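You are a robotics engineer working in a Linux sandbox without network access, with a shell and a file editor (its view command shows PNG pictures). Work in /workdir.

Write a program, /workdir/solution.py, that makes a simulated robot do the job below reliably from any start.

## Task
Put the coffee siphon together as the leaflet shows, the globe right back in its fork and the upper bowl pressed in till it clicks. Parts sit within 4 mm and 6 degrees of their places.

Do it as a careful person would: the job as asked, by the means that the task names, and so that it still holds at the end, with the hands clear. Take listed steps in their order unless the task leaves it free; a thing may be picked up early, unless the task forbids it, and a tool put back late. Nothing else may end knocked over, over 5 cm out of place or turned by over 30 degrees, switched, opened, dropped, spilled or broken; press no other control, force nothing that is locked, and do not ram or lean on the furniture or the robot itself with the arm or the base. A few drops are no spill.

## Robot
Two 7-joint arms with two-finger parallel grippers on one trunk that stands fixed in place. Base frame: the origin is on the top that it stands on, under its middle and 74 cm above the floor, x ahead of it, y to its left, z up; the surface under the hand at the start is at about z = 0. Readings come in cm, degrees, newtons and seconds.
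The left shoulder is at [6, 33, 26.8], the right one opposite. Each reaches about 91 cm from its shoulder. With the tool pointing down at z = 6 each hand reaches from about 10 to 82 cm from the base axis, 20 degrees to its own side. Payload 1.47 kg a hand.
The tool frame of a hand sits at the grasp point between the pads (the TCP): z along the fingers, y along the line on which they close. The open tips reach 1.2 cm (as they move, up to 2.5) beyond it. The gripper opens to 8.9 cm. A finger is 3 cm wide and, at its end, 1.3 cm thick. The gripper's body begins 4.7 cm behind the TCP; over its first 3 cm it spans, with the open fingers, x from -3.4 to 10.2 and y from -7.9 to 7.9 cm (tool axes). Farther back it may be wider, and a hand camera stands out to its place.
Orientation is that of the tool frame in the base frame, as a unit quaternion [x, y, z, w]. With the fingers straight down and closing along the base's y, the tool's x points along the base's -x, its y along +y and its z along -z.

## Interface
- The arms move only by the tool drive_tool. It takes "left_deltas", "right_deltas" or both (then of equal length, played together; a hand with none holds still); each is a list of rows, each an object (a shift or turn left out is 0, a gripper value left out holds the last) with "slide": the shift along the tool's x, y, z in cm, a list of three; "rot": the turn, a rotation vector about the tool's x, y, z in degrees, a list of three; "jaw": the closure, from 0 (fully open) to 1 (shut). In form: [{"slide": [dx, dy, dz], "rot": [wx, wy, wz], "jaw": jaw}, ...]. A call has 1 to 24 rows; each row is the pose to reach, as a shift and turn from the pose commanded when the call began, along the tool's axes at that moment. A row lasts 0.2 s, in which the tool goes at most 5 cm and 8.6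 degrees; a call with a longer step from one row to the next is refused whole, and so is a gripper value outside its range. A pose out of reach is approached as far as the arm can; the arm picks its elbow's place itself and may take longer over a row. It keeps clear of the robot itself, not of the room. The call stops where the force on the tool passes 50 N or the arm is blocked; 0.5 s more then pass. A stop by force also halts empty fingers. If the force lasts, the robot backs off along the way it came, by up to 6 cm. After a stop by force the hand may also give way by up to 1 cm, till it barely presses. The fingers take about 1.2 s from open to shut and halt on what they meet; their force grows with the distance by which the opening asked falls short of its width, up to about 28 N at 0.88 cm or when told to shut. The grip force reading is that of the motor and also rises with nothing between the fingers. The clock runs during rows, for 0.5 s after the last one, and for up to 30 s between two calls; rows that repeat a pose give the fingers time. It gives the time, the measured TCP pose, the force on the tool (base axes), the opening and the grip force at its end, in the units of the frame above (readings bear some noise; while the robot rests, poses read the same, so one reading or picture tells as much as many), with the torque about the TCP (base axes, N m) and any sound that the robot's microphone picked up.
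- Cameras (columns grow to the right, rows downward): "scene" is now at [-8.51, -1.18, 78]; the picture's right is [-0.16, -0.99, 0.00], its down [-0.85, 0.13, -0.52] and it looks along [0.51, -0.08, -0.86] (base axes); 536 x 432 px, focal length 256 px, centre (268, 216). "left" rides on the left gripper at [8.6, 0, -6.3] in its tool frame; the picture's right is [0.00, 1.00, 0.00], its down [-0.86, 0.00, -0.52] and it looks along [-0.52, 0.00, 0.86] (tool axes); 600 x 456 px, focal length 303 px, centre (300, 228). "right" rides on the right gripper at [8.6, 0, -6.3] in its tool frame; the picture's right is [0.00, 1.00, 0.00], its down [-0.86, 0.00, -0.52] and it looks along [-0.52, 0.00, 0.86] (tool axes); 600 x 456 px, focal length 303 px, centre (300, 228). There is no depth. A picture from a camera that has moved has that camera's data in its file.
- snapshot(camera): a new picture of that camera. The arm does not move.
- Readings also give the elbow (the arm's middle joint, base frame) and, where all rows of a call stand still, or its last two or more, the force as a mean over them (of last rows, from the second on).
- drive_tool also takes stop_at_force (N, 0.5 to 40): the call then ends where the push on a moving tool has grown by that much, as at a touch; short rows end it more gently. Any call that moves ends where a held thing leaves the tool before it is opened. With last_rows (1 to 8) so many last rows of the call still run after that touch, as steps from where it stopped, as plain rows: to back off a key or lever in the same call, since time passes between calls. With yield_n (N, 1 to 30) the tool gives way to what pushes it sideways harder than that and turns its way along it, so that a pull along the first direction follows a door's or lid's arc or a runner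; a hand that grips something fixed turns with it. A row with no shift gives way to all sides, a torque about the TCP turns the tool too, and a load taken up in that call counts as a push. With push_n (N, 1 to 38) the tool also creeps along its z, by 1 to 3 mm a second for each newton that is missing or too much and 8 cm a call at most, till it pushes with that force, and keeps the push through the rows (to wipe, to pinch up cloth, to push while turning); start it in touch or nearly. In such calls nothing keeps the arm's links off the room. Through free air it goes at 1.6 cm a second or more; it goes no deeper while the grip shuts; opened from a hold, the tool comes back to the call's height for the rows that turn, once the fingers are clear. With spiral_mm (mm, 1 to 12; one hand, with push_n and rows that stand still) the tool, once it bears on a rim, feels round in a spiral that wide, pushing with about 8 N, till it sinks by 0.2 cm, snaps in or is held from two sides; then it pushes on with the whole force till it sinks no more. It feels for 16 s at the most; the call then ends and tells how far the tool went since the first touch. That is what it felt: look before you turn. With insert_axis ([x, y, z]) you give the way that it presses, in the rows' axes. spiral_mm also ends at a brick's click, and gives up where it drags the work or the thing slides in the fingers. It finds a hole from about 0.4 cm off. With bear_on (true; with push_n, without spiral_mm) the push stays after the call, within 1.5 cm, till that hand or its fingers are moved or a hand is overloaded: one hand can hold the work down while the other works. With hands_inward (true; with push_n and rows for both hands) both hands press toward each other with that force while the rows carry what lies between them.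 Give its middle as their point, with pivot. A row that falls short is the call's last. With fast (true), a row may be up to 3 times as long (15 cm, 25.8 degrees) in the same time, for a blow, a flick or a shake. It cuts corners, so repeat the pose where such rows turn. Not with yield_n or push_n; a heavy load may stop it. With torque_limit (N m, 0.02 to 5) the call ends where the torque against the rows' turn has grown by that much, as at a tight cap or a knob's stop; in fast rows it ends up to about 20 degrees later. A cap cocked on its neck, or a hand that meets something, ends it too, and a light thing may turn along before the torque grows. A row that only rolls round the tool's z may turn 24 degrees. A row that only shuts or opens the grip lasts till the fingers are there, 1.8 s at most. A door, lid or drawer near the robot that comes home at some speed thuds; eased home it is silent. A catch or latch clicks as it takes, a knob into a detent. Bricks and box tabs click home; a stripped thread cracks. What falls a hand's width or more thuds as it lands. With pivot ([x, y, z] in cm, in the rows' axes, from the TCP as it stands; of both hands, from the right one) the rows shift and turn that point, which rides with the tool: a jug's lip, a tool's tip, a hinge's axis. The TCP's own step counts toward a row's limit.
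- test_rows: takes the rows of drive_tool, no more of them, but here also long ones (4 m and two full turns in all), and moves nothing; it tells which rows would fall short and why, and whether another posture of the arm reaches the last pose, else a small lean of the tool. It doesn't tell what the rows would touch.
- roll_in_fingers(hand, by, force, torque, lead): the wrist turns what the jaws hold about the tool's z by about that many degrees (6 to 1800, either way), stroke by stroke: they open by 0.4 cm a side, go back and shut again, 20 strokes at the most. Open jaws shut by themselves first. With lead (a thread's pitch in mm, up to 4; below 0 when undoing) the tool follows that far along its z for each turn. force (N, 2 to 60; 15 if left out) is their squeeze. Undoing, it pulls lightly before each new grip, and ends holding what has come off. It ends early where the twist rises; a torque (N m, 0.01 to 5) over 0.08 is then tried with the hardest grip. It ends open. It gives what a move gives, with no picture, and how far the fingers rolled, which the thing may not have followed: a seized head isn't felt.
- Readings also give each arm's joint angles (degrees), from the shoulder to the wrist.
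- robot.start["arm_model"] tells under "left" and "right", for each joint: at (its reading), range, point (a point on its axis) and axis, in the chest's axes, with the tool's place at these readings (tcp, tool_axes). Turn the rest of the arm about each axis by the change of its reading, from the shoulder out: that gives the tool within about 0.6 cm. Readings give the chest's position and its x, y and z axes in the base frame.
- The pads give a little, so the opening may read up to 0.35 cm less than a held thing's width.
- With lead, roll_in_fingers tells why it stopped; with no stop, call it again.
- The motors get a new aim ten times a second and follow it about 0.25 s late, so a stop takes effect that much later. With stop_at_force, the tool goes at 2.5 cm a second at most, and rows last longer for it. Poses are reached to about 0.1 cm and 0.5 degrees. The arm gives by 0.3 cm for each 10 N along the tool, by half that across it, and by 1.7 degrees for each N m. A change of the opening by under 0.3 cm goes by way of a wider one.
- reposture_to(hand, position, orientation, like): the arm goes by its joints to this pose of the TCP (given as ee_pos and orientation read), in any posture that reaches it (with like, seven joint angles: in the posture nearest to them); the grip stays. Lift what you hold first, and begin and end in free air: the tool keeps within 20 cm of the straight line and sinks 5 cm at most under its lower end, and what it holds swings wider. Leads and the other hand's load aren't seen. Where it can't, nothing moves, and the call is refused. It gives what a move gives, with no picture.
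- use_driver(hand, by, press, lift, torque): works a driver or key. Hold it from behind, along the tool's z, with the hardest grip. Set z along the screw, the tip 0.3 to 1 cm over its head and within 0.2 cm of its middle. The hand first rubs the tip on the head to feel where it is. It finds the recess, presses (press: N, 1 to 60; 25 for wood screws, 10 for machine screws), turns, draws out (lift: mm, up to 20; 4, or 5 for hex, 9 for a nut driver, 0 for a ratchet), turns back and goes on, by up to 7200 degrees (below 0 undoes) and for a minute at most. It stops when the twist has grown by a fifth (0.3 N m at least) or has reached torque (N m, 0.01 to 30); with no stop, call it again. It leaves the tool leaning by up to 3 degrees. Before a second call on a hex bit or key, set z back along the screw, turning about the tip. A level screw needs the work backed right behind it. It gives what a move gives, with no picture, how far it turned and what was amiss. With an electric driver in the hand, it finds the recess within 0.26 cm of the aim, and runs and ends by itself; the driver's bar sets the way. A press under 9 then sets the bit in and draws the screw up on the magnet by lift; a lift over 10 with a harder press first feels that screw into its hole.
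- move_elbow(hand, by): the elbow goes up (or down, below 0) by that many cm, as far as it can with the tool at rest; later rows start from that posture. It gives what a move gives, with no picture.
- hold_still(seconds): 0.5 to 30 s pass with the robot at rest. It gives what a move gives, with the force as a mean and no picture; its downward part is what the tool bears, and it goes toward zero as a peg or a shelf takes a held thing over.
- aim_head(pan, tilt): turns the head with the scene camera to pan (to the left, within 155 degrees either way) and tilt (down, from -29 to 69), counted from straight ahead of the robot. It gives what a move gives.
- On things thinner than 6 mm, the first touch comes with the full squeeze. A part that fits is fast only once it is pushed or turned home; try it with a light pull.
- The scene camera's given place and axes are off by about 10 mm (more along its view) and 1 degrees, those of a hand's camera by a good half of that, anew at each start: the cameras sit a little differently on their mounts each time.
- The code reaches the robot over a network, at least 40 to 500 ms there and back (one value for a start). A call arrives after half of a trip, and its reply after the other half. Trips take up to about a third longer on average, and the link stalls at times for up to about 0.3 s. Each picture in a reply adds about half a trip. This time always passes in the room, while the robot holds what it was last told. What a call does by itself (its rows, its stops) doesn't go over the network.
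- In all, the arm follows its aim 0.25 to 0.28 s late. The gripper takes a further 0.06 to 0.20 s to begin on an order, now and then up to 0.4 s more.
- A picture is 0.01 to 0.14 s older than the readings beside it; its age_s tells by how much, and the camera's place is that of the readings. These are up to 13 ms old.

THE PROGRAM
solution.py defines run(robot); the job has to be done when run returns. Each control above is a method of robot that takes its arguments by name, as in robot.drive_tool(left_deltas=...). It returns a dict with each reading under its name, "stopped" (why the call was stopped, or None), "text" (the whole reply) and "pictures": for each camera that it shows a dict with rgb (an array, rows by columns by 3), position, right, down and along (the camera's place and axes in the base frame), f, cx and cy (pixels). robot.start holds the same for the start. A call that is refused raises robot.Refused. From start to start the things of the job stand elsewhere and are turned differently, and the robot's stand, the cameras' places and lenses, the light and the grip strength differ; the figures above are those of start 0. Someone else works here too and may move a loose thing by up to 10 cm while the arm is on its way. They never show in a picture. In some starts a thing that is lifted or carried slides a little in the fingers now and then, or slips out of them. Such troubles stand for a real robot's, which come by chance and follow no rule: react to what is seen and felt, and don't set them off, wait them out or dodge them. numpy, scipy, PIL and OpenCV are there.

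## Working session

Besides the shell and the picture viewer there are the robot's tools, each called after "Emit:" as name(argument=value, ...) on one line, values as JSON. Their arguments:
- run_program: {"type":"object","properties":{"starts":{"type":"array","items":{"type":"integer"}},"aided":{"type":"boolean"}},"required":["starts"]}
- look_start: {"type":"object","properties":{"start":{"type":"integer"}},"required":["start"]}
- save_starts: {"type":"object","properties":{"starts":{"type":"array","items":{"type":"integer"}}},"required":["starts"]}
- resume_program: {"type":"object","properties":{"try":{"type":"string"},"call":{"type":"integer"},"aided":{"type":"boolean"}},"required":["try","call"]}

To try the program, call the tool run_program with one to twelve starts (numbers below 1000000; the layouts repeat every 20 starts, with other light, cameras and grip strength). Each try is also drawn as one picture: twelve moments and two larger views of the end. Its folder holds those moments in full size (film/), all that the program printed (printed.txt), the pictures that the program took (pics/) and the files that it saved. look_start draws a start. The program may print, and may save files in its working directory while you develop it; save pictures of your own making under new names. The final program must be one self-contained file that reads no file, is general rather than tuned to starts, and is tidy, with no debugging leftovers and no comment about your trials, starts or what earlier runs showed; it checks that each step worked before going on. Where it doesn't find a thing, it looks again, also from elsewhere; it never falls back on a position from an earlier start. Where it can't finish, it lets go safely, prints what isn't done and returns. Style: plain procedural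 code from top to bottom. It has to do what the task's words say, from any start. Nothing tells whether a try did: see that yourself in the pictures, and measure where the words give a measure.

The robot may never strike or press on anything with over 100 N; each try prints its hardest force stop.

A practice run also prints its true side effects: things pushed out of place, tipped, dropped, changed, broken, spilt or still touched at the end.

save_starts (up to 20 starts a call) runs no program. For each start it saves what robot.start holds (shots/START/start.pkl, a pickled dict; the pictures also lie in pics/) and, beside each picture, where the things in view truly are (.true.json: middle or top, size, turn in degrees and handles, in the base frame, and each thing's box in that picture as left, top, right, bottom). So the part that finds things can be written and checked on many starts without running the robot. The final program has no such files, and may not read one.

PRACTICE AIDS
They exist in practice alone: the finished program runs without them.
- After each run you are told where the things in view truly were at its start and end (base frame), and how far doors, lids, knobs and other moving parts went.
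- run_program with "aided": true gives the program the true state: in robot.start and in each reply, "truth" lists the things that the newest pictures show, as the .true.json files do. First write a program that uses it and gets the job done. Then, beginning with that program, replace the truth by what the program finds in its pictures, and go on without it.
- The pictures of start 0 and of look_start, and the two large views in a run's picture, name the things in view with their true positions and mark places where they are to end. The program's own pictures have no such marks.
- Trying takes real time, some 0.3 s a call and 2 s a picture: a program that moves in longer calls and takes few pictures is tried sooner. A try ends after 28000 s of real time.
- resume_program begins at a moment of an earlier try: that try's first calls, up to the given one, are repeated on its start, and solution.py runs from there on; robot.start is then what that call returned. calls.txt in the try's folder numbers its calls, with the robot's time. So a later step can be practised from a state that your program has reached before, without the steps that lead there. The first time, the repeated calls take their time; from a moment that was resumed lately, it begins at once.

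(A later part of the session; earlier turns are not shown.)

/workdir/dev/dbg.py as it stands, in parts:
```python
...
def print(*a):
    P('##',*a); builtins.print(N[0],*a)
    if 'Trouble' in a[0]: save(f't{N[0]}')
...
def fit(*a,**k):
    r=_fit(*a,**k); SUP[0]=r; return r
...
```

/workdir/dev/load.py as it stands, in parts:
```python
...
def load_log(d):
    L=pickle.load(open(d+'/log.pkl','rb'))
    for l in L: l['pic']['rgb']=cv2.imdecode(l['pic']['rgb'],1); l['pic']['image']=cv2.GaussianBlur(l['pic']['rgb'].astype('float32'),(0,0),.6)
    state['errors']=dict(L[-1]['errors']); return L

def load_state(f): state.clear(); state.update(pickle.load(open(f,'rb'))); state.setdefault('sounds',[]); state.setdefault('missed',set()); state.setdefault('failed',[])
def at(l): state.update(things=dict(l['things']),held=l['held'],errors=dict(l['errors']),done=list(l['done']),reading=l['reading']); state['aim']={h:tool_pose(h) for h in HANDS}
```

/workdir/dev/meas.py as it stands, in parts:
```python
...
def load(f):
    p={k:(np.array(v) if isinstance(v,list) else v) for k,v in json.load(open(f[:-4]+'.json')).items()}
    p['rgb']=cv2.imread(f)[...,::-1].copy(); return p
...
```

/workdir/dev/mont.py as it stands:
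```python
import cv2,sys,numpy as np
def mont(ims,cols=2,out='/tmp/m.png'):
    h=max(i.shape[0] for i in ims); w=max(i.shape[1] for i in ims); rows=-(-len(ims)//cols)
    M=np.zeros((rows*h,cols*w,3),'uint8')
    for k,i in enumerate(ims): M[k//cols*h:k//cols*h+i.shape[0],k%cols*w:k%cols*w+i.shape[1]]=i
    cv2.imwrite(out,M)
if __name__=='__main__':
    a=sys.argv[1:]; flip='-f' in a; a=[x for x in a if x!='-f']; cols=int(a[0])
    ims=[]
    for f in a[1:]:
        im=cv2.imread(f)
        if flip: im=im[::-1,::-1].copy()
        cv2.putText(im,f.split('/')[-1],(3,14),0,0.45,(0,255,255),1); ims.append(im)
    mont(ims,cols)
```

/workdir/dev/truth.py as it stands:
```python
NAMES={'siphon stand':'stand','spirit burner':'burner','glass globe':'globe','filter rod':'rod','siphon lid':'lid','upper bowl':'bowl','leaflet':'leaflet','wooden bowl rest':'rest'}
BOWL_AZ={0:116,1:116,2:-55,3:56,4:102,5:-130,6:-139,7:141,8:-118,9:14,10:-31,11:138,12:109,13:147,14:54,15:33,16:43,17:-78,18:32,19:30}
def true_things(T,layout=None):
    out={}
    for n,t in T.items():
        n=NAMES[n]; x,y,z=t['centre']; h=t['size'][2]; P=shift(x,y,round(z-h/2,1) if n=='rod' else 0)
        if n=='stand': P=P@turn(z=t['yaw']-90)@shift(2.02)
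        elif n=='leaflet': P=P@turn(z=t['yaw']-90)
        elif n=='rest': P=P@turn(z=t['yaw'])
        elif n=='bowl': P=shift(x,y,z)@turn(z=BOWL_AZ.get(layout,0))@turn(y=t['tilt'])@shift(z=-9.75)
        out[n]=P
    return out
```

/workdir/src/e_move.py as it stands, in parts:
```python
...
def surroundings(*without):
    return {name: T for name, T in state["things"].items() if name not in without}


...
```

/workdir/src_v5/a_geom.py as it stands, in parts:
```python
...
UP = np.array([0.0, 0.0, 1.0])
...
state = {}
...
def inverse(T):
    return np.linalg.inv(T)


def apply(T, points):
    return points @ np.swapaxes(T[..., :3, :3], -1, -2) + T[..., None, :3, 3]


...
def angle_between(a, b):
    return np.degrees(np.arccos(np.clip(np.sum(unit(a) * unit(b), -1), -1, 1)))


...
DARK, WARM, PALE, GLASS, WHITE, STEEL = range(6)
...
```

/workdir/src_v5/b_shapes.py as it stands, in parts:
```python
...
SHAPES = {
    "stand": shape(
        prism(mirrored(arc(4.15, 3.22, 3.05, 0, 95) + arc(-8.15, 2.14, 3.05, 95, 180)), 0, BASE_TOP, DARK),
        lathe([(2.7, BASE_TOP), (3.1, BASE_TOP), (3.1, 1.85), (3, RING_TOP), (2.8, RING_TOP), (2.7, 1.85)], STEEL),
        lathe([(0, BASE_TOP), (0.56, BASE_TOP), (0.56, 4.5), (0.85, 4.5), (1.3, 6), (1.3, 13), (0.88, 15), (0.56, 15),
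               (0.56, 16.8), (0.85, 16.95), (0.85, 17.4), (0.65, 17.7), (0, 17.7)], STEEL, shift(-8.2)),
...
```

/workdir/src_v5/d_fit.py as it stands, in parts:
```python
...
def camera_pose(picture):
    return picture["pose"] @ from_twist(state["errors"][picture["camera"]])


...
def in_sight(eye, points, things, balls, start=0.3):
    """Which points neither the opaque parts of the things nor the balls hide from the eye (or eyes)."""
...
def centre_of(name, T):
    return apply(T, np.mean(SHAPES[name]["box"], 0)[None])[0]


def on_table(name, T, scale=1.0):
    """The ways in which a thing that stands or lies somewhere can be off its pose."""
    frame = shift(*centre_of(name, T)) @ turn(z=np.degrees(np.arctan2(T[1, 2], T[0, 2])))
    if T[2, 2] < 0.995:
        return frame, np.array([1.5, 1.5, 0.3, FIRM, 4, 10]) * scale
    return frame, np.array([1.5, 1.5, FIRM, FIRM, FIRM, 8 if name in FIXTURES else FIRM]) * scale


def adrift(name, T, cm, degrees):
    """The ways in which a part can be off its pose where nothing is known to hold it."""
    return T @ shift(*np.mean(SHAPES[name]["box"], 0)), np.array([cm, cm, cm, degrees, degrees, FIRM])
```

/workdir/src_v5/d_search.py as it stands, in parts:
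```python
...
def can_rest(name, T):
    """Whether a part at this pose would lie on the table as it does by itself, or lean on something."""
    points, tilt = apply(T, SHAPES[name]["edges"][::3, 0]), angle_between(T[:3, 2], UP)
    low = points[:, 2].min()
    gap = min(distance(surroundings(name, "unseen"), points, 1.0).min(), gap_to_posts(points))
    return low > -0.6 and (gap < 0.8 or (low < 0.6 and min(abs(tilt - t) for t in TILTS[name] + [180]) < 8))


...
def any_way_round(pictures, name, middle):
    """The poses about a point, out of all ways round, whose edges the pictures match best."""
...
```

View /tmp/v.png

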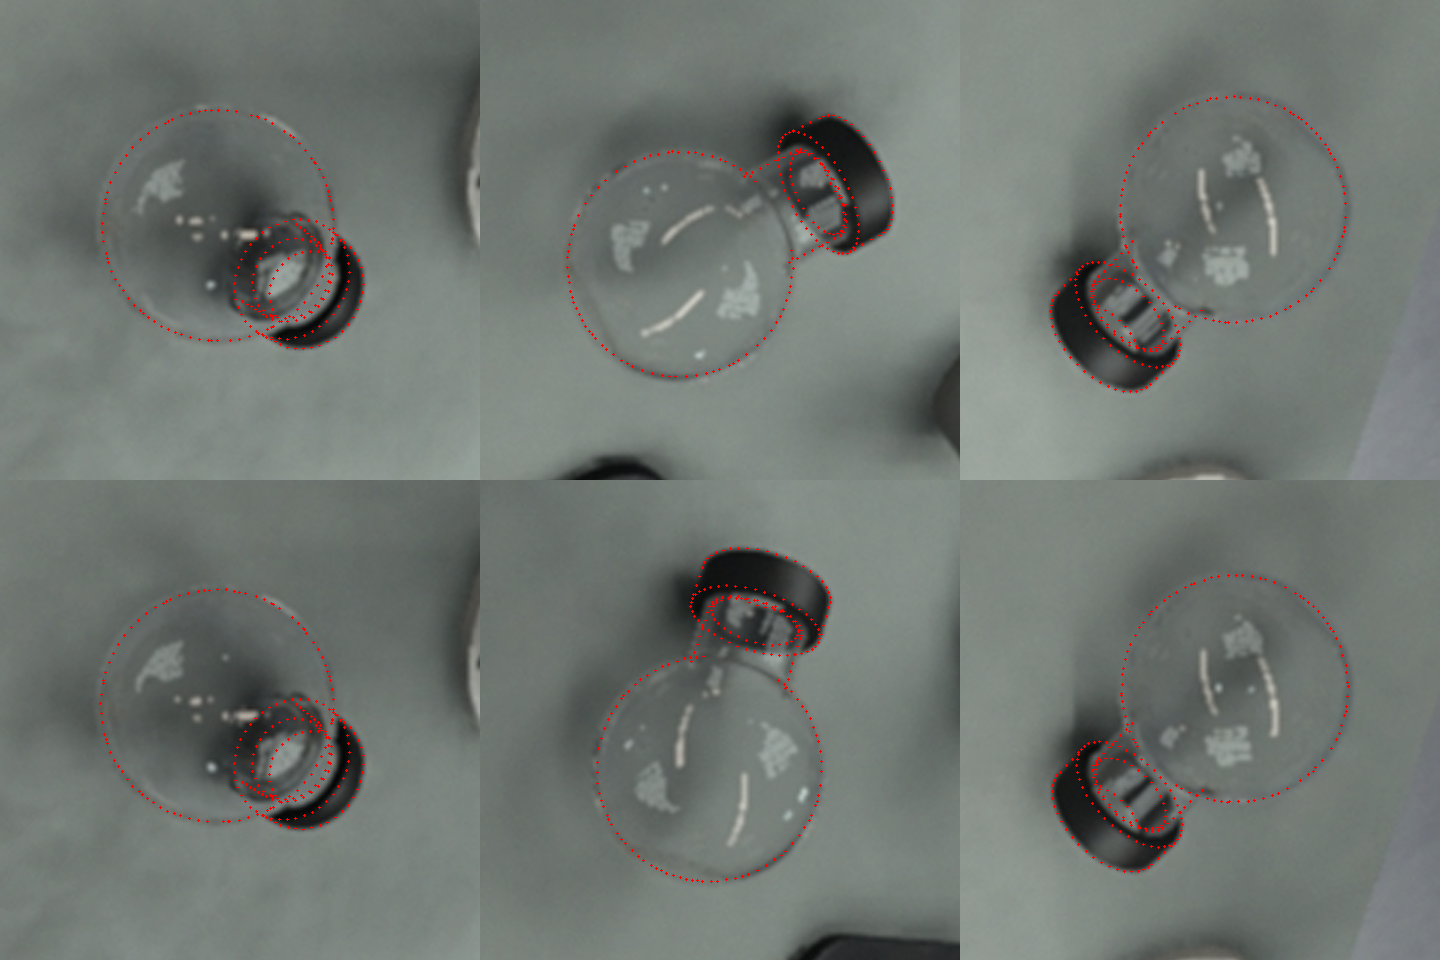

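```bash
cd /workdir; grep -H "examined" runs/03[0-9]_*/log.txt runs/02[7-9]_*/log.txt 2>/dev/null | cut -c1-190; ls -la runs/039_start258/log.pkl; df -h /workdir | tail -1
```

```text
runs/033_start160/log.txt:[392 t829 p92]   examined lid [48.74 -2.67  1.47] lid:0.84/165 err[ 0.04  0.03 -0.13] tilt 0.6/0 [48.7, -2.7, 1.6]
runs/033_start163/log.txt:[395 t817 p91]   examined lid [ 53.26 -25.28   1.52] lid:0.81/165 err[-0.04 -0.08 -0.08] tilt 0.8/0 [53.3, -25.2, 1.6]
runs/033_start166/log.txt:[396 t811 p106]   examined bowl [36.37  0.02  2.54] bowl:0.22/328 err[-0.03  0.02  0.04] tilt 79.0/79 [36.4, 0.0, 2.5]
runs/033_start166/log.txt:[465 t977 p123]   examined bowl [34.15  2.11  2.54] bowl:0.24/319 err[0.15 0.11 0.04] tilt 78.4/79 [34.0, 2.0, 2.5]
runs/033_start166/log.txt:[694 t1438 p179]   examined lid [26.1  10.43  1.61] lid:0.87/168 err[0.   0.03 0.01] tilt 0.6/0 [26.1, 10.4, 1.6]
runs/033_start175/log.txt:[96 t221 p23]   examined burner [41.53 -2.23  2.3 ] burner:0.63/135 err[ 0.03  0.07 -0.  ] tilt 0.0/0 [41.5, -2.3, 2.3]
runs/033_start175/log.txt:[228 t511 p55]   examined globe [ 57.52 -25.44   5.57] globe:0.23/355 err[ 0.02  0.06 -0.03] tilt 0.7/0 [57.5, -25.5, 5.6]
runs/033_start175/log.txt:[386 t869 p92]   examined bowl [ 53.35 -29.44   2.55] bowl:0.19/329 err[0.05 0.06 0.05] tilt 79.0/79 [53.3, -29.5, 2.5]
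runs/033_start179/log.txt:[131 t317 p30]   examined burner [ 52.8  -21.98   2.28] burner:0.34/179 err[-0.1   0.02 -0.02] tilt 0.1/0 [52.9, -22.0, 2.3]
runs/033_start179/log.txt:[144 t351 p33]   examined globe [ 30.47 -33.21   5.59] globe:0.18/241 err[ 0.07  0.19 -0.01] tilt 1.4/0 [30.4, -33.4, 5.6]
runs/037_start219/log.txt:[98 t271 p24]   examined globe [ 71.23 -21.24   3.52] globe:0.19/306 err[ 0.03 -0.04 -0.08] tilt 101.8/102 [71.2, -21.2, 3.6]
runs/037_start219/log.txt:[486 t1113 p115]   examined lid [31.56 19.45  1.76] lid:0.88/128 err[ 0.26 -0.25  0.16] tilt 0.5/0 [31.3, 19.7, 1.6]
runs/037_start279/log.txt:[94 t270 p24]   examined globe [ 70.58 -33.56   3.54] globe:0.14/373 err[ 0.08  0.14 -0.06] tilt 101.6/102 [70.5, -33.7, 3.6]
runs/037_start279/log.txt:[281 t737 p76]   examined rod [25.83  8.81 12.11] rod:0.28/209 err[ 0.03 -0.09  0.01] tilt 0.1/0 [25.8, 8.9, 12.1]
runs/038_start219/log.txt:[189 t465 p46]   examined rod False rod:0.18/145  [25.8, 8.9, 12.1]
runs/038_start219/log.txt:[214 t580 p53]   examined rod [25.64 10.51 11.75] rod:0.52/69 err[-0.16  1.61 -0.35] tilt 0.5/0 [25.8, 8.9, 12.1]
runs/038_start219/log.txt:[240 t652 p64]   examined rod False rod:0.23/234  [25.8, 8.9, 12.1]
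runs/038_start219/log.txt:[251 t691 p68]   examined rod [25.76  8.67 12.05] rod:0.59/63 err[-0.04 -0.23 -0.05] tilt 0.0/0 [25.8, 8.9, 12.1]
runs/038_start219/log.txt:[318 t896 p84]   examined globe [ 30.08 -32.76   5.53] globe:0.35/311 err[-0.02 -0.06 -0.07] tilt 0.5/0 [30.1, -32.7, 5.6]
runs/038_start221/log.txt:[99 t265 p23]   examined burner [ 65.7  -39.81   2.27] burner:0.55/127 err[-0.    0.09 -0.03] tilt 0.5/0 [65.7, -39.9, 2.3]
runs/038_start228/log.txt:[99 t279 p24]   examined burner [ 58.07 -12.91   2.23] burner:0.38/155 err[-0.03 -0.01 -0.07] tilt 0.7/0 [58.1, -12.9, 2.3]
runs/038_start237/log.txt:[97 t237 p23]   examined burner [ 65.42 -33.79   2.3 ] burner:0.68/118 err[ 0.02 -0.09 -0.  ] tilt 0.0/0 [65.4, -33.7, 2.3]
runs/038_start237/log.txt:[230 t500 p55]   examined globe [ 36.83 -33.     3.58] globe:0.25/298 err[ 0.03  0.   -0.02] tilt 100.6/102 [36.8, -33.0, 3.6]
runs/038_start237/log.txt:[303 t683 p72]   examined globe [ 37.85 -34.42   3.49] globe:0.31/347 err[ 0.05 -0.02 -0.01] tilt 100.5/101 [37.8, -34.4, 3.5]
runs/039_start219/log.txt:[95 t257 p24]   examined globe [ 40.35 -30.23   3.43] globe:0.24/284 err[ 0.05 -0.03 -0.17] tilt 101.1/102 [40.3, -30.2, 3.6]
runs/039_start219/log.txt:[247 t649 p60]   examined globe [ 56.67 -31.49   5.52] globe:0.39/293 err[-0.03 -0.09 -0.08] tilt 0.4/0 [56.7, -31.4, 5.6]
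runs/039_start240/log.txt:[95 t233 p23]   examined burner [50.5  -8.69  2.31] burner:0.57/121 err[ 0.1  -0.09  0.01] tilt 0.9/0 [50.4, -8.6, 2.3]
runs/039_start246/log.txt:[97 t241 p26]   examined burner [ 42.   -15.8    2.26] burner:0.31/123 err[ 0.    0.1  -0.04] tilt 0.6/0 [42.0, -15.9, 2.3]
runs/039_start246/log.txt:[109 t273 p29]   examined globe [ 58.8  -13.32   3.54] globe:0.11/307 err[ 0.    0.08 -0.06] tilt 100.9/102 [58.8, -13.4, 3.6]
runs/039_start247/log.txt:[181 t436 p43]   examined bowl [25.64 -7.57  2.49] bowl:0.43/44 err[ 0.04 -0.07 -0.01] tilt 76.6/79 [25.6, -7.5, 2.5]
runs/039_start254/log.txt:[98 t245 p23]   examined burner [ 49.93 -20.56   2.3 ] burner:0.61/119 err[ 0.03  0.04 -0.  ] tilt 0.0/0 [49.9, -20.6, 2.3]
runs/039_start257/log.txt:[373 t783 p92]   examined lid [47.64 -0.85  1.56] lid:0.87/166 err[ 0.04  0.05 -0.04] tilt 0.4/0 [47.6, -0.9, 1.6]
runs/039_start258/log.txt:[181 t407 p46]   examined globe False globe:0.23/281  [20.6, -15.4, 3.6]
runs/039_start258/log.txt:[259 t618 p62]   examined globe False globe:0.05/322  [20.6, -15.4, 3.6]
runs/039_start258/log.txt:[315 t744 p76]   examined globe False globe:0.39/358  [20.6, -15.4, 3.6]
runs/039_start258/log.txt:[387 t932 p93]   examined globe False globe:0.08/313  [20.6, -15.4, 3.6]
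runs/039_start258/log.txt:[453 t1100 p110]   examined globe False globe:0.15/306  [20.6, -15.4, 3.6]
runs/039_start258/log.txt:[507 t1242 p122]   examined globe False globe:0.23/318  [20.6, -15.4, 3.6]
runs/039_start258/log.txt:[569 t1380 p139]   examined globe False globe:0.12/297  [20.6, -15.4, 3.6]
runs/039_start258/log.txt:[635 t1542 p156]   examined globe False globe:0.08/315  [20.6, -15.4, 3.6]
runs/039_start258/log.txt:[700 t1693 p173]   examined globe False globe:0.17/293  [20.6, -15.4, 3.6]
runs/039_start258/log.txt:[762 t1876 p188]   examined globe False globe:0.13/333  [20.6, -15.4, 3.6]
runs/039_start299/log.txt:[99 t247 p24]   examined globe [ 55.31 -26.53   5.64] globe:0.22/379 err[ 0.01 -0.03  0.04] tilt 0.5/0 [55.3, -26.5, 5.6]
runs/039_start299/log.txt:[155 t411 p39]   examined globe [ 29.53 -27.4    3.57] globe:0.32/308 err[ 0.13 -0.1  -0.03] tilt 101.5/102 [29.4, -27.3, 3.6]
runs/039_start299/log.txt:[346 t856 p83]   examined globe False globe:0.17/371  [10.2, 4.7, 3.6]
runs/039_start299/log.txt:[419 t1054 p101]   examined globe False globe:0.18/398  [10.2, 4.7, 3.6]
runs/039_start299/log.txt:[509 t1292 p124]   examined globe False globe:0.21/187  [10.2, 4.7, 3.6]
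runs/039_start299/log.txt:[609 t1547 p147]   examined globe False globe:0.09/366  [10.2, 4.7, 3.6]
runs/039_start299/log.txt:[694 t1784 p167]   examined globe False globe:0.15/270  [10.2, 4.7, 3.6]
runs/039_start299/log.txt:[772 t1998 p185]   examined globe False globe:0.18/308  [10.2, 4.7, 3.6]
runs/039_start299/log.txt:[823 t2130 p199]   examined globe [10.24  4.58  3.58] globe:0.22/337 err[ 0.04 -0.12 -0.02] tilt 101.0/102 [10.2, 4.7, 3.6]
runs/039_start299/log.txt:[923 t2405 p220]   examined globe [ 20.26 -15.49   3.52] globe:0.19/294 err[ 0.06 -0.09  0.02] tilt 101.0/101 [20.2, -15.4, 3.5]
runs/039_start299/log.txt:[990 t2576 p240]   examined globe [ 20.32 -15.54   3.41] globe:0.26/359 err[ 0.12 -0.14 -0.09] tilt 100.2/101 [20.2, -15.4, 3.5]
runs/039_start299/log.txt:[1079 t2812 p261]   examined globe [ 57.28 -31.74   5.61] globe:0.21/348 err[ 0.08 -0.14  0.01] tilt 0.6/0 [57.2, -31.6, 5.6]
runs/027_start134/log.txt:[181 t287 p41]   examined globe [ 38.85 -29.33   5.59] globe:0.38/301 err[-0.05 -0.03 -0.01] tilt 0.0/0 [38.9, -29.3, 5.6]
runs/027_start135/log.txt:[114 t201 p26]   examined burner [48.26 -6.19  2.27] burner:0.58/234 err[ 0.06 -0.09 -0.03] tilt 0.4/0 [48.2, -6.1, 2.3]
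runs/027_start135/log.txt:[370 t623 p80]   examined bowl [13.59 -8.28  2.52] bowl:0.23/312 err[-0.11 -0.08 -0.08] tilt 79.5/79 [13.7, -8.2, 2.6]
runs/027_start136/log.txt:[132 t296 p29]   examined rod [20.89  8.87 12.07] rod:0.31/174 err[-0.01  0.07 -0.03] tilt 0.4/0 [20.9, 8.8, 12.1]
runs/027_start140/log.txt:[268 t431 p61]   examined bowl [ 52.18 -27.9    2.38] bowl:0.20/313 err[-0.02 -0.1  -0.12] tilt 79.8/79 [52.2, -27.8, 2.5]
runs/027_start147/log.txt:[123 t228 p24]   examined burner [ 7.61 19.38  2.39] burner:0.34/177 err[-0.09 -0.02  0.09] tilt 0.6/0 [7.7, 19.4, 2.3]
runs/027_start147/log.txt:[302 t521 p66]   examined bowl [25.71 -7.55  2.69] bowl:0.25/299 err[ 0.11 -0.05  0.19] tilt 79.1/79 [25.6, -7.5, 2.5]
runs/027_start147/log.txt:[478 t821 p117]   examined lid [7.9  8.84 1.66] lid:0.87/167 err[ 0.   -0.06  0.06] tilt 0.3/0 [7.9, 8.9, 1.6]
runs/027_start147/log.txt:[520 t896 p123]   examined rod [ 28.16 -31.43  12.1 ] rod:0.29/182 err[-0.04 -0.03 -0.  ] tilt 0.3/0 [28.2, -31.4, 12.1]
-rw-r--r-- 1 agent agent 59044835 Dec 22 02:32 runs/039_start258/log.pkl
/dev/vda        252G  9.9G   72G  13% /
```

```bash
cd /workdir; cat src/a_geom.py | sed -n 60,197p
```

```text
    return np.degrees(np.arccos(np.clip(np.sum(unit(a) * unit(b), -1), -1, 1)))


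def polyline(poses, step, angle):
    """The poses with as many put in between as keep the steps within the given sizes."""
    out = [poses[0]]
    for a, b in zip(poses, poses[1:]):
        d = to_twist(inverse(a) @ b)
        n = max(1, int(np.ceil(max(np.linalg.norm(d[:3]) / step, np.linalg.norm(d[3:]) / angle) - 1e-6)))
        out += [a @ from_twist(d * k / n) for k in range(1, n + 1)]
    return np.array(out)


# ---------------------------------------------------------------- shapes

DARK, WARM, PALE, GLASS, WHITE, STEEL = range(6)


def distance_field(outline):
    """Signed distance to a flat outline: a grid, the place of its first cell and the cells' size."""
    low, high = outline.min(0) - 8, outline.max(0) + 8
    cell = (high - low).max() / 700
    size = ((high - low) / cell).astype(int)
    inside = np.zeros((size[1], size[0]), np.uint8)
    cv2.fillPoly(inside, [np.round((outline - low) / cell * 16).astype(np.int32)], 1, shift=4)
    out, into = (cv2.distanceTransform(m, cv2.DIST_L2, cv2.DIST_MASK_PRECISE) for m in (1 - inside, inside))
    return (out - np.maximum(into - 1, 0)) * cell, low, cell


def sides(outline):
    """Start, span and outward normal of each side of a counter-clockwise outline."""
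    span = np.roll(outline, -1, 0) - outline
    return outline, span, unit(span[:, ::-1] * [1, -1])


def spread(length, gap=0.35):
    n = max(1, int(round(length / gap)))
    return (np.arange(n) + 0.5) / n


def lathe(profile, colour, at=np.eye(4)):
    """A turned part from its (radius, height) profile.

    Each row of its edges is a point, the edge's direction and the normals of the two faces.
    """
    start, span, normal = sides(np.array(profile, float))

    def revolve(v, a):
        return np.stack([v[0] * np.cos(a), v[0] * np.sin(a), v[1] + 0 * a], 1)

    edges = []
    facets, half = np.arange(48) * np.pi / 24, np.pi / 48
    for i, (p, d, n) in enumerate(zip(start, span, normal)):
        if p[0] > 0 and normal[i - 1] @ d < 0:
            a = spread(max(2 * np.pi * p[0], 8)) * 2 * np.pi
            edges.append(np.stack([revolve(p, a), revolve((1, 0), a + np.pi / 2),
                                   revolve(normal[i - 1], a), revolve(n, a)], 1))
        if max(p[0], p[0] + d[0]) > 0 and abs(d[1]) > 0.12:
            for t in spread(np.linalg.norm(d)):
                edges.append(np.stack([revolve(p + t * d, facets), revolve(unit(d), facets),
                                       revolve(n, facets - half), revolve(n, facets + half)], 1))
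    whole = np.r_[start, start[::-1] * [-1, 1]] if start[0, 0] == 0 else start
    return {"field": distance_field(whole), "heights": None, "edges": np.concatenate(edges),
            "at": at, "colour": colour}


def prism(outline, low, high, colour, at=np.eye(4)):
    """A flat part from its outline and the heights of its two faces."""
    start, span, normal = sides(np.array(outline, float))
    edges = []
    for i, (p, d, n) in enumerate(zip(start, span, normal)):
        for z, face in ((low, -UP), (high, UP)):
            edges += [[[*(p + t * d), z], [*unit(d), 0], [*n, 0], face] for t in spread(np.linalg.norm(d))]
        if normal[i - 1] @ d < 0:
            edges += [[[*p, low + t * (high - low)], UP, [*normal[i - 1], 0], [*n, 0]]
                      for t in spread(high - low)]
    return {"field": distance_field(start), "heights": (low, high), "edges": np.array(edges, float),
            "at": at, "colour": colour}


def block(x0, x1, y0, y1, z0, z1, colour, at=np.eye(4)):
    return prism([(x0, y0), (x1, y0), (x1, y1), (x0, y1)], z0, z1, colour, at)


def arc(x, y, radius, first, last, n=7):
    return [(x + radius * np.cos(a), y + radius * np.sin(a)) for a in np.radians(np.linspace(first, last, n))]


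def mirrored(half):
    return half + [(x, -y) for x, y in half[::-1] if abs(y) > 1e-6]


def shape(*parts):
    edges = []
    for part in parts:
        e = part["edges"] @ part["at"][:3, :3].T
        e[:, 0] += part["at"][:3, 3]
        edges.append(e)
        part["from"] = inverse(part["at"])
    counts = [len(e) for e in edges]
    edges = np.concatenate(edges)
    return {"parts": parts, "edges": edges, "box": (edges[:, 0].min(0), edges[:, 0].max(0)),
            "colour": np.repeat([p["colour"] for p in parts], counts)}


def shape_distance(name, points, opaque_only=False):
    """Signed distance from points, given in a thing's own frame, to its surface."""
    best = np.full(len(points), 99.0)
    for part in SHAPES[name]["parts"]:
        if opaque_only and part["colour"] == GLASS:
            continue
        x, y, z = apply(part["from"], points).T
        (grid, low, cell), heights = part["field"], part["heights"]
        u, v = (x, y) if heights else (np.hypot(x, y), z)
        u, v = (u - low[0]) / cell + 0.5, (v - low[1]) / cell + 0.5
        col, row = np.clip(u, 0, grid.shape[1] - 1), np.clip(v, 0, grid.shape[0] - 1)
        d = grid[row.astype(int), col.astype(int)] + np.maximum(abs(u - col), abs(v - row)) * cell
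        if heights:
            h = np.maximum(heights[0] - z, z - heights[1])
            d = np.where((d > 0) & (h > 0), np.hypot(d, h), np.maximum(d, h))
        best = np.minimum(best, d)
    return best


def distance(things, points, reach=6.0, opaque_only=False):
    """Distance from each point to the nearest of the things; beyond reach it may be too small."""
    best = np.full(len(points), 99.0)
    for name, T in things.items():
        local = apply(inverse(T), points)
        low, high = SHAPES[name]["box"]
        d = np.linalg.norm(np.maximum(np.maximum(low - local, local - high), 0), axis=1)
        near = d < np.minimum(reach, np.maximum(best, 1e-3))
        if near.any():
            d[near] = shape_distance(name, local[near], opaque_only)
        best = np.minimum(best, d)
    return best
```

```bash
cd /workdir; cat > dev/t_close.py <<'E'
import re,sys,os
exec(open('/workdir/dev/load.py').read())
which=sys.argv[1]; mode=sys.argv[2]; part=int(sys.argv[3])
dirs=sorted(glob.glob('runs/03[3789]_*'))[part::2]
for d in dirs:
    if not os.path.exists(d+'/log.pkl'): continue
    ev=[(int(m[1]),m[2],m[3]) for m in re.finditer(r' p(\d+)\]   recognise (\w+) (True|False) 5 ',open(d+'/log.txt').read()) if m[2] in which.split(',')]
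    if not ev: continue
    load_state(sorted(glob.glob(d+'/state_*.pkl'))[0]); L=load_log(d)
    for N,name,r in ev[:9]:
        ls=L[N-3:N]; at(ls[-1]); ps=[l['pic'] for l in ls]; t=ls[-1]['truth'].get(name)
        if not t: continue
        # the point looked at
        A=sum(np.eye(3)-np.outer(p['pose'][:3,2],p['pose'][:3,2]) for p in ps); b=sum((np.eye(3)-np.outer(p['pose'][:3,2],p['pose'][:3,2]))@p['pose'][:3,3] for p in ps)
        mid=np.linalg.solve(A,b); T0=state['things'].pop(name,None)
        if T0 is not None: mid=centre_of(name,T0)
        out=[]
        for T in ([T0] if T0 is not None else [])+any_way_round(ps,name,mid):
            things,sup=fit(ps,{**surroundings('unseen'),name:T},{name:on_table(name,T,2)},(10,7,5,3,2,2))
            pr=fit(ps,things,{name:adrift(name,things[name],1.5,12)},(10,7,5,3,2,2))
            if pr[1][name][0]>sup[name][0]+.1 and can_rest(name,pr[0][name]): things,sup=pr
            s,c=sup[name]; s*=c/(c+10)
            good=np.linalg.norm(centre_of(name,things[name])-t['centre'])<.6 and abs(angle_between(things[name][:3,2],UP)-t['tilt'])<8
            if c>40 and can_rest(name,things[name]): out.append((good,round(float(s),2)))
        print(d[5:],N,name,r,'tilt',t['tilt'],f"off {np.linalg.norm(mid-t['centre']):.1f}",'true',max([s for g,s in out if g],default=None),'false',max([s for g,s in out if not g],default=None),flush=True)
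E
export OMP_NUM_THREADS=1 OPENBLAS_NUM_THREADS=1; time ( (python dev/t_close.py globe,bowl,rod x 0 > /tmp/c0.txt 2>&1 &  python dev/t_close.py globe,bowl,rod x 1 > /tmp/c1.txt 2>&1; wait) ); sort -k3,3 -s /tmp/c0.txt /tmp/c1.txt
```

```text
033_start166 106 bowl True tilt 79 off 0.0 true 0.55 false None
033_start166 123 bowl True tilt 79 off 0.2 true 0.62 false 0.23
033_start175 92 bowl True tilt 79 off 0.1 true 0.61 false None
033_start175 55 globe True tilt 0 off 0.1 true 0.64 false None
037_start219 24 globe True tilt 102 off 0.0 true 0.6 false None
038_start219 84 globe True tilt 0 off 0.2 true 0.7 false 0.14
039_start219 24 globe True tilt 102 off 0.1 true 0.58 false 0.24
039_start219 60 globe True tilt 0 off 0.1 true 0.67 false 0.22
039_start246 29 globe True tilt 102 off 0.1 true 0.63 false 0.14
039_start258 43 globe False tilt 102 off 0.2 true 0.47 false 0.14
039_start258 46 globe False tilt 102 off 10.4 true None false 0.06
039_start258 59 globe False tilt 102 off 0.2 true 0.47 false 0.14
039_start258 62 globe False tilt 102 off 10.1 true None false 0.24
039_start258 76 globe False tilt 102 off 0.2 true 0.48 false 0.16
039_start258 90 globe False tilt 102 off 0.2 true 0.5 false 0.19
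039_start258 93 globe False tilt 102 off 47.8 true None false 0.03
039_start258 107 globe False tilt 102 off 0.2 true 0.49 false 0.15
039_start258 110 globe False tilt 102 off 10.5 true None false 0.04
033_start179 33 globe True tilt 0 off 0.1 true 0.57 false 0.17
037_start279 24 globe True tilt 102 off 0.1 true 0.6 false 0.18
038_start237 55 globe True tilt 102 off 0.1 true 0.55 false 0.26
038_start237 72 globe True tilt 101 off 0.1 true 0.6 false 0.36
039_start299 24 globe True tilt 0 off 0.2 true 0.56 false 0.14
039_start299 39 globe True tilt 102 off 0.3 true 0.58 false 0.18
039_start299 77 globe False tilt 102 off 0.2 true 0.41 false 0.23
039_start299 80 globe False tilt 102 off 62.1 true None false 0.18
039_start299 83 globe False tilt 102 off 31.5 true None false 0.19
039_start299 95 globe False tilt 102 off 61.0 true None false 0.09
039_start299 98 globe False tilt 102 off 63.1 true None false 0.2
039_start299 101 globe False tilt 102 off 31.3 true None false 0.2
039_start299 115 globe False tilt 102 off 0.2 true 0.43 false 0.25
038_start219 43 rod False tilt 0 off 63.6 true None false 0.16
038_start219 46 rod False tilt 0 off 90.3 true None false 0.22
038_start219 53 rod True tilt 0 off 0.2 true None false 0.71
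038_start219 64 rod False tilt 0 off 90.3 true None false 0.23
037_start279 76 rod True tilt 0 off 0.2 true 0.58 false 0.3
real	1m49.035s
user	2m39.611s
sys	0m25.536s
```

```bash
cd /workdir; python - <<'E'
s=open('dev/t_close.py').read()
s=s.replace("dirs=sorted","""if mode=='own':
    _contours=contours
    def contours(pictures,name,things):
        out=_contours(pictures,name,things)
        if name!='globe': return out
        res=[]
        for p,i in zip(pictures,out):
            P=SHAPES[name]['edges'][i,0]; eye=apply(inverse(things[name]),camera_pose(p)[None,:3,3])[0]
            ok=in_sight(eye,P,{},np.array([[0,0,3.8,3.8],[0,0,8.4,1.7]]))|(SHAPES[name]['colour'][i]==GLASS)
            res.append(i[ok])
        return res
dirs=sorted""")
open('dev/t_close.py','w').write(s)
E
export OMP_NUM_THREADS=1 OPENBLAS_NUM_THREADS=1; time ( (python dev/t_close.py globe own 0 > /tmp/d0.txt 2>&1 &  python dev/t_close.py globe own 1 > /tmp/d1.txt 2>&1; wait) ); sort -k3,3 -s /tmp/d0.txt /tmp/d1.txt; grep -n -B6 -A6 "examined rod \[25.64" runs/038_start219/log.txt | cut -c1-200
```

```text
033_start175 55 globe True tilt 0 off 0.1 true 0.64 false 0.14
037_start219 24 globe True tilt 102 off 0.0 true 0.63 false None
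038_start219 84 globe True tilt 0 off 0.2 true 0.7 false None
039_start219 24 globe True tilt 102 off 0.1 true 0.63 false 0.22
039_start219 60 globe True tilt 0 off 0.1 true 0.67 false 0.22
039_start246 29 globe True tilt 102 off 0.1 true 0.63 false None
039_start258 43 globe False tilt 102 off 0.2 true 0.49 false 0.11
039_start258 46 globe False tilt 102 off 10.4 true None false 0.06
039_start258 59 globe False tilt 102 off 0.2 true 0.49 false None
039_start258 62 globe False tilt 102 off 10.1 true None false 0.25
039_start258 76 globe False tilt 102 off 0.2 true 0.52 false 0.13
039_start258 90 globe False tilt 102 off 0.2 true 0.53 false 0.17
039_start258 93 globe False tilt 102 off 47.8 true None false 0.05
039_start258 107 globe False tilt 102 off 0.2 true 0.53 false 0.17
039_start258 110 globe False tilt 102 off 10.5 true None false 0.04
033_start179 33 globe True tilt 0 off 0.1 true 0.57 false 0.15
037_start279 24 globe True tilt 102 off 0.1 true 0.64 false None
038_start237 55 globe True tilt 102 off 0.1 true 0.58 false 0.22
038_start237 72 globe True tilt 101 off 0.1 true 0.65 false 0.34
039_start299 24 globe True tilt 0 off 0.2 true 0.56 false None
039_start299 39 globe True tilt 102 off 0.3 true 0.57 false None
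039_start299 77 globe False tilt 102 off 0.2 true 0.44 false 0.21
039_start299 80 globe False tilt 102 off 62.1 true None false 0.21
039_start299 83 globe False tilt 102 off 31.5 true None false 0.18
039_start299 95 globe False tilt 102 off 61.0 true None false 0.05
039_start299 98 globe False tilt 102 off 63.1 true None false 0.19
039_start299 101 globe False tilt 102 off 31.3 true None false 0.19
039_start299 115 globe False tilt 102 off 0.2 true 0.46 false 0.23
51-[200 t502 p50]   recognise leaflet True 1 leaflet:0.56/2304
52-[200 t502 p50]   in_place burner True 8 burner:0.73/194 [-0.01 -0.11 -0.03] 1.0 err[ 0.06 -0.1  -0.02] tilt 1.0/0
53-[200 t502 p50]   recognise lid True 1 lid:0.87/89
54-[200 t502 p50]   recognise bowl True 1 bowl:0.56/180
55-[200 t502 p50]   recognise rod True 2 rod:0.58/55
56-[214 t580 p53]   recognise rod True 5 rod:0.52/69
57:[214 t580 p53]   examined rod [25.64 10.51 11.75] rod:0.52/69 err[-0.16  1.61 -0.35] tilt 0.5/0 [25.8, 8.9, 12.1]
58-[214 t580 p53] survey ['burner'] stand[ 44.2 -15.3   8.9]@0 rest[28.2  5.1  5.2]@0 leaflet[ 48.8 -60.6  13.3]@0 burner[ 42.7 -16.6   3.7]@0 lid[31.3 19.7  1.5]@0 bowl[37.8  0.1  2.3]@83 rod[25.6 10
59-[216 t587 p54]   seems_gone rod ['scene'] rod:0.23/16 err[-0.16  1.61 -0.35] tilt 0.5/0
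60-[219 t587 p57]   seems_gone rod ['scene', 'left', 'right'] rod:0.40/7 err[-0.16  1.61 -0.35] tilt 0.5/0
61-[219 t587 p57] ## Trouble: the rod is not where it was.
62-[230 t606 p61]   recognise stand True 1 stand:0.77/687
63-[230 t606 p61]   recognise rest True 1 rest:0.70/383
real	1m17.932s
user	2m7.326s
sys	0m20.500s
```

```bash
cd /workdir; cat src/h_steps.py
```

```text
# ---------------------------------------------------------------- the steps

AWKWARD = 11
MOST_TROUBLES, MOST_ALIKE = 16, 5
FIRM_PRESS, MOST_PRESS = 5, 18
CREPT = 0.16

# How much lower the rod goes from where the fingers are just over the bowl's rim: only their pads fit in.
PADS_IN_BOWL = 1.1

# How high over its place a part may come to bear and still be let go; the bowl is pressed on from there.
BEARS_AT = {"burner": 0.33, "globe": 0.5, "bowl": 1.65, "rod": 0.33, "lid": 0.33}

# How far a part may sit off its known pose along and about the tool's axes; and its likely slides along x and z.
PLAY = np.array([0.4, 0.12, 0.4, 0.3, 3, 0.3])
SLIDES = ((0, 0), (0, 1), (1, 0.5), (-1, 0.5), (0, 1.8))

# The heights between which a part has to show as it is put in: on the part, and over its seat.
JOINT = {"burner": (0, 4), "globe": (6, 11), "bowl": (-2, 12), "rod": (-3, 10), "lid": (-3, 3)}
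SOCKET = {"burner": (0, 4), "globe": (6, 11), "bowl": (-2, 9), "rod": (4, 13), "lid": (-3, 0)}


def confirm(picture, name):
    """Bring the poses of a part and of those round it up to date from a close picture."""
    near = [n for n in PARTS if n in state["things"] and n not in state["done"]
            and np.linalg.norm(centre_of(n, state["things"][n]) - centre_of(name, state["things"][name])) < 18]
    loose = {n: on_table(n, state["things"][n], 0.6) for n in near}
    things, support = fit([picture], state["things"], loose, CLOSE_REACHES)
    for n, (share, sought) in support.items():
        if share < (0.8 * ENOUGH[n] if n == name else 0.2) and sought > (15 if n == name else 80):
            state["doubted"].add(n)
            raise Trouble(f"the {n} is not where it was")
        if share > ENOUGH[n] and sought > (15 if n == name else 60):
            state["things"][n] = things[n]


def take(name, plans):
    """Take a part by the first of the plans to whose start there is a free route, and lift it."""
    k = travel([(cost, hand, way[1], q, way[2]) for cost, hand, _, way, q in plans], surroundings())
    if k is None:
        raise Trouble(f"there is no way to take the {name}")
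    _, hand, hold, (_, path, width), _ = plans[k]
    state["doubted"].add(name)
    state["grasp"] = name, hand, hold["width"]
    state["failed"].append(state["grasp"])
    on_part = inverse(state["things"][name]) @ path
    for k in (1, 2):
        confirm(look(hand), name)
        path = state["things"][name] @ on_part
        if world_gap(moved(path[:3], hand_balls(width)), surroundings(name)).min() < 0.05:
            raise Trouble(f"there is no room for the fingers at the {name}")
        if glide(hand, path[k], stop_at_force=6) and np.linalg.norm((tool_pose(hand) - path[2])[:3, 3]) > 0.25:
            raise Trouble(f"the hand met something on its way to the {name}")
    set_opening(hand, 0)
    if abs(opening(hand) - hold["width"]) > 0.45:
        set_opening(hand, width)
        raise Trouble(f"the fingers did not close on the {name} as they should")
    state["taken from"], state["tries"] = state["things"][name], 0
    state["held"] = hand, name, hold_on(state["things"][name], tool_pose(hand))
    if glide(hand, *path[3:], stop_at_force=10):
        glide(hand, path[2], stop_at_force=4)
        let_go(path[0])
        raise Trouble(f"the {name} did not come clear")
    state["failed"].pop()


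def let_go(away):
    """Open the fingers a little and draw the hand back to a pose."""
    (hand, name, _), state["held"] = state["held"], None
    state["doubted"].add(name)
    set_opening(hand, opening(hand) + 0.9)
    if glide(hand, away, stop_at_force=5):
        raise Trouble("the hand met something as it drew back")


def bring(ways):
    """Carry the held part to the start of the best of the ways. Returns that way and its postures."""
    hand, name, _ = state["held"]
    for _ in range(2):
        ranked = best_postures(hand, ways, surroundings(name))
        k = travel([(cost, hand, way[1], q, None) for cost, way, q in ranked], surroundings(name))
        if k is not None:
            _, way, planned = ranked[k]
            led = postures_along(hand, way[1])
            return way, planned if led is None else led
        withdraw(hand)
    raise Trouble(f"there is no way to carry the {name} on")


def set_down(spots):
    """Set the held part down at one of the spots and leave it."""
    hand, name, hold = state["held"]
    (_, path, _), _ = bring(ways_to_set_down(name, hold, opening(hand), spots))
    if not glide(hand, shift(z=1) @ path[3], stop_at_force=4):
        glide(hand, shift(z=-1.5) @ path[3], step=0.25, stop_at_force=3)
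    let_go(tool_pose(hand) @ inverse(path[3]) @ path[-1])
    park(hand)


def effort(name, mover, T):
    """The cost of putting a part in, were the mover at this pose, or gone."""
    things = state["things"]
    state["things"] = surroundings(mover) if T is None else {**things, mover: T}
    plans = plans_to_take(name, state["things"][name])
    state["things"] = things
    return plans[0][0] if plans else np.inf


def move_aside(mover, name, limit):
    """Move a part to a free spot where it is handy, if the named part can then be put in for less than the limit."""
    T, rated, spots = state["things"][mover], [], []
    if mover != name and effort(name, mover, None) >= limit:
        return False
    for k, spot in enumerate([spot for tilt in natural_tilts(mover) for spot in free_spots(mover, tilt, 6)]):
        there = settled(mover, spot)
        cost = effort(mover, mover, there)
        if cost < limit if mover == name else cost < AWKWARD and effort(name, mover, there) < limit:
            rated.append((cost + 0.4 * k, spot))
    for _, spot in sorted(rated, key=lambda entry: entry[0]):
        spots.append(spot)
        plans = plans_to_take(mover, T, spots)
        if plans:
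            take(mover, plans)
            set_down(spots)
            state["things"][mover] = settled(mover, state["things"][mover])
            return True
    return False


def as_held(pictures):
    """The pose of the held part that the pictures show best, however it may have slid or turned in the fingers."""
    hand, name, hold = state["held"]
    tool, best, least = tool_pose(hand), state["things"][name], ENOUGH[name]
    for angle, (x, z) in product(sorted(range(-96, 97, 12), key=abs), SLIDES):
        start = tool @ shift(x, 0, z) @ turn(y=angle) @ inverse(hold)
        if world_gap(moved(tool[None], PALM), {name: start})[0] < -0.5:
            continue
        things, support = fit(pictures, {**state["things"], name: start}, {name: (tool, PLAY * [4, 1, 4, 1, 4, 1])},
                              (16, 12, 8, 6, 4, 3, 2))
        share, sought = support[name]
        if share > least and sought > 25:
            best, least = things[name], share + 0.03
            if share > ENOUGH[name] + 0.18:
                break
    return best


def measure(pictures, first):
    """Measure how the held part sits in the fingers, and where its host is. Tells whether it showed."""
    hand, name, _ = state["held"]
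    host, T = HOST[name], state["things"][HOST[name]]
    sway = {"stand": (0.3, 0.3, 0.1, FIRM, FIRM, 1), "globe": (0.3, 0.3, 0.15, FIRM, FIRM, FIRM),
            "bowl": (0.2, 0.2, 0.15, 1, 1, FIRM)}[host]
    loose = {name: (tool_pose(hand), PLAY * (1 if first else 0.3)),
             host: (T @ shift(z=BOWL_SEAT * (host == "bowl")), np.array(sway) * (1 if first else 0.4))}
    start = as_held(pictures) if first else state["things"][name]
    things, support = fit(pictures, {**state["things"], name: start}, loose, CLOSE_REACHES)
    if first and support[host][0] < 0.85 * ENOUGH[host]:
        raise Trouble(f"the {host} is not where it was")
    if support[name][0] < ENOUGH[name] * (1 if first else 0.9) and (first or support[name][1] > 30):
        return False
    state["held"] = hand, name, hold_on(things[name], tool_pose(hand))
    state["things"].update(things)
    return True


def press_home(hand):
    """Press the held bowl down in small steps till it has clicked and sits firm, and ease off.

    The hand gives way sideways, so that the taper of the bowl's seal can find the middle of the collar.
    """
    for _ in range(20):
        *sideways, push = state["reading"][hand + "_force"]
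        step = shift(*0.015 * (sideways - np.clip(sideways, -1.5, 1.5)), -0.12)
        if push > (FIRM_PRESS if clicked() else MOST_PRESS) or glide(hand, step @ state["aim"][hand]):
            break
    glide(hand, shift(z=tool_pose(hand)[2, 3] - state["aim"][hand][2, 3]) @ state["aim"][hand], step=0.3)
    return clicked()


def insert(spin):
    """Guide the held part from before its host to its place. Tells whether it got there."""
    hand, name, hold = state["held"]
    poses, state["sounds"] = way_in(name, hold, spin), []
    home_in(hand, poses[1] @ hold, stop_at_force=4)
    glide(hand, state["aim"][hand] @ inverse(tool_pose(hand)) @ poses[2] @ hold, step=0.6, stop_at_force=3)
    if np.linalg.norm((state["things"][name] - poses[2])[:3, 3]) > 0.35:
        return False
    if not measure([look(hand), look(other(hand))], first=False):
        return False
    hold = state["held"][2]
    poses = way_in(name, hold, spin)
    home_in(hand, poses[2] @ hold, stop_at_force=3)
    beyond = shift(z=-PADS_IN_BOWL if name == "rod" else -0.4)
    glide(hand, beyond @ state["aim"][hand] @ inverse(tool_pose(hand)) @ poses[3] @ hold, step=0.2, stop_at_force=3)
    miss = (state["things"][name] - poses[3])[:3, 3]
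    return np.linalg.norm(miss[:2]) < 0.45 and miss[2] < BEARS_AT[name] and (name != "bowl" or press_home(hand))


def put_in(name):
    """Put the held part in its place, watched by the other hand, and check it after letting go."""
    hand, seen_from = state["held"][0], []
    state["tries"] += 1
    for _ in range(4):
        (_, _, spin), postures = bring(own_side_first(hand, ways_to_put(name, state["held"][2], opening(hand))))
        state["booked"] = {hand: postures[[2, 4, 7, 10]]}
        marks = np.r_[axis_marks(state["things"][name], *JOINT[name]), axis_marks(seat(name), *SOCKET[name])]
        pictures = [look(hand)] + look_round(other(hand), marks, 2, seen_from)
        state["booked"] = {}
        ways = ways_to_put(name, state["held"][2], opening(hand), [spin]) if measure(pictures, first=True) else []
        if ways and can_go_on(hand, ways[0][1], surroundings(name)):
            path = ways[0][1]
            glide(hand, path[0], stop_at_force=4)
            if insert(spin):
                break
            back = shift(*(tool_pose(hand) - path[7])[:2, 3] * (name in PARTS[2:])) @ path
            glide(hand, shift(z=max(back[6, 2, 3] - tool_pose(hand)[2, 3], 0)) @ tool_pose(hand), back[2], back[0],
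                  stop_at_force=10)
        park(other(hand))
    else:
        raise Trouble(f"the {name} does not go in")
    let_go(tool_pose(hand) @ inverse(path[7]) @ path[-1])
    pictures = [look(hand), look(other(hand))]
    if "globe" in state["done"]:
        follow_globe(pictures)
    if not in_place(pictures, name):
        pictures += look_round(other(hand), seat_marks(name), 2, seen_from)
        if not in_place(pictures, name):
            raise Trouble(f"the {name} does not sit in its place")
    state["done"].append(name)
    state["doubted"].discard(name)
    park(other(hand))
    park(hand)


def push_back():
    """Where the globe has crept forward in its fork, push it right back with shut fingertips."""
    for _ in range(2):
        if "globe" not in state["done"] or creep() < CREPT:
            return
        ways = ways_to_push()
        plans = sorted(((cost, hand, way[1], q) for hand in HANDS
                        for cost, way, q in best_postures(hand, ways, surroundings(), 4)[:4]), key=lambda plan: plan[0])
        k = travel([(cost, hand, path, q, 0) for cost, hand, path, q in plans], surroundings())
        if k is None:
            return
        _, hand, path, _ = plans[k]
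        if not glide(hand, path[2], stop_at_force=3):
            glide(hand, shift(*-(creep() + 0.4) * seat("globe")[:3, 0]) @ path[3], step=0.1, stop_at_force=2)
        glide(hand, path[2], path[0], stop_at_force=8)
        park(hand)
        follow_globe(look_closely(axis_marks(seat("globe"), 7, 11), 2))


def install(name):
    """Get a part from where it is to its place; if need be, it or a neighbour is moved aside first."""
    if name not in state["things"]:
        raise Trouble(f"the {name} is nowhere to be seen")
    plans = plans_to_take(name, state["things"][name])
    if not plans or plans[0][0] > AWKWARD:
        places = np.array([state["things"][name][:3, 3], seat(name)[:3, 3]])
        later = sorted((n for n in PARTS[PARTS.index(name) + 1:] if n in state["things"]),
                       key=lambda n: distance({n: state["things"][n]}, places, 99).min())
        if any(move_aside(mover, name, plans[0][0] - 3 if plans else np.inf) for mover in (name, *later)):
            plans = plans_to_take(name, state["things"][name])
    take(name, plans)
    put_in(name)


def clear_hands():
    """Take the hands out of the way; one that holds a part only rises."""
    state["booked"] = {}
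    for hand in HANDS:
        withdraw(hand)
    state["things"]["unseen"] = np.eye(4)
    for hand in free_hands():
        park(hand)


def lay_aside():
    """Set the held part down wherever there is room: as it rests by itself if that can be done."""
    _, name, hold = state["held"]
    state["things"].pop("unseen", None)
    hanging = angle_between(hold[:3, 2], -UP)
    set_down([state["taken from"]] * (name == "rod")
             + [spot for tilt in natural_tilts(name) + [hanging / 4, hanging] for spot in free_spots(name, tilt, 7)])


def take_stock():
    """Find out how things stand. A part in hand is kept if it is due and has been tried only once."""
    clear_hands()
    survey()
    if state["held"] and not (is_due(state["held"][1]) and state["tries"] == 1):
        state["failed"] += [state["grasp"]] * state["tries"]
        lay_aside()
        survey()


def give_up():
    """Leave everything at rest, with the hands empty."""
    for _ in range(3):
        try:
            clear_hands()
            if state["held"]:
                lay_aside()
            return
        except Trouble as trouble:
            print(f"Trouble: {trouble}.")


def assemble():
    """Put in every part that is not in place yet, and make sure at the end that all of them still are."""
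    if state["held"]:
        put_in(state["held"][1])
    push_back()
    for name in PARTS:
        if name not in state["done"]:
            install(name)
            push_back()
    check_done(look_closely(axis_marks(state["things"]["stand"], 3, 30), 2, (42, 50)))
    if len(state["done"]) < len(PARTS):
        raise Trouble("a part has left its place")


def run(robot):
    start, troubles = robot.start, []
    state.update(robot=robot, reading=start, errors={camera: np.zeros(6) for camera in CAMERA_SLACK},
                 arms={hand: arm_model(start["arm_model"][hand], np.array(start["chest position"])) for hand in HANDS},
                 things={}, table=[], done=[], doubted=set(), missed=set(), held=None, booked={}, sounds=[], plans=0,
                 failed=[], troubles=troubles)
    state["aim"] = {hand: tool_pose(hand) for hand in HANDS}
    while len(troubles) < MOST_TROUBLES and not any(troubles.count(t) >= MOST_ALIKE for t in troubles):
        try:
            take_stock()
            assemble()
            break
        except Trouble as trouble:
            print(f"Trouble: {trouble}.")
            troubles.append(str(trouble))
    else:
        give_up()
    if len(state["done"]) < len(PARTS):
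        print("Not in place: " + ", ".join(name for name in PARTS if name not in state["done"]) + ".")
    elif creep() > 2 * CREPT:
        print("The globe is not right back in its fork.")
    else:
        print("The siphon is put together.")
```

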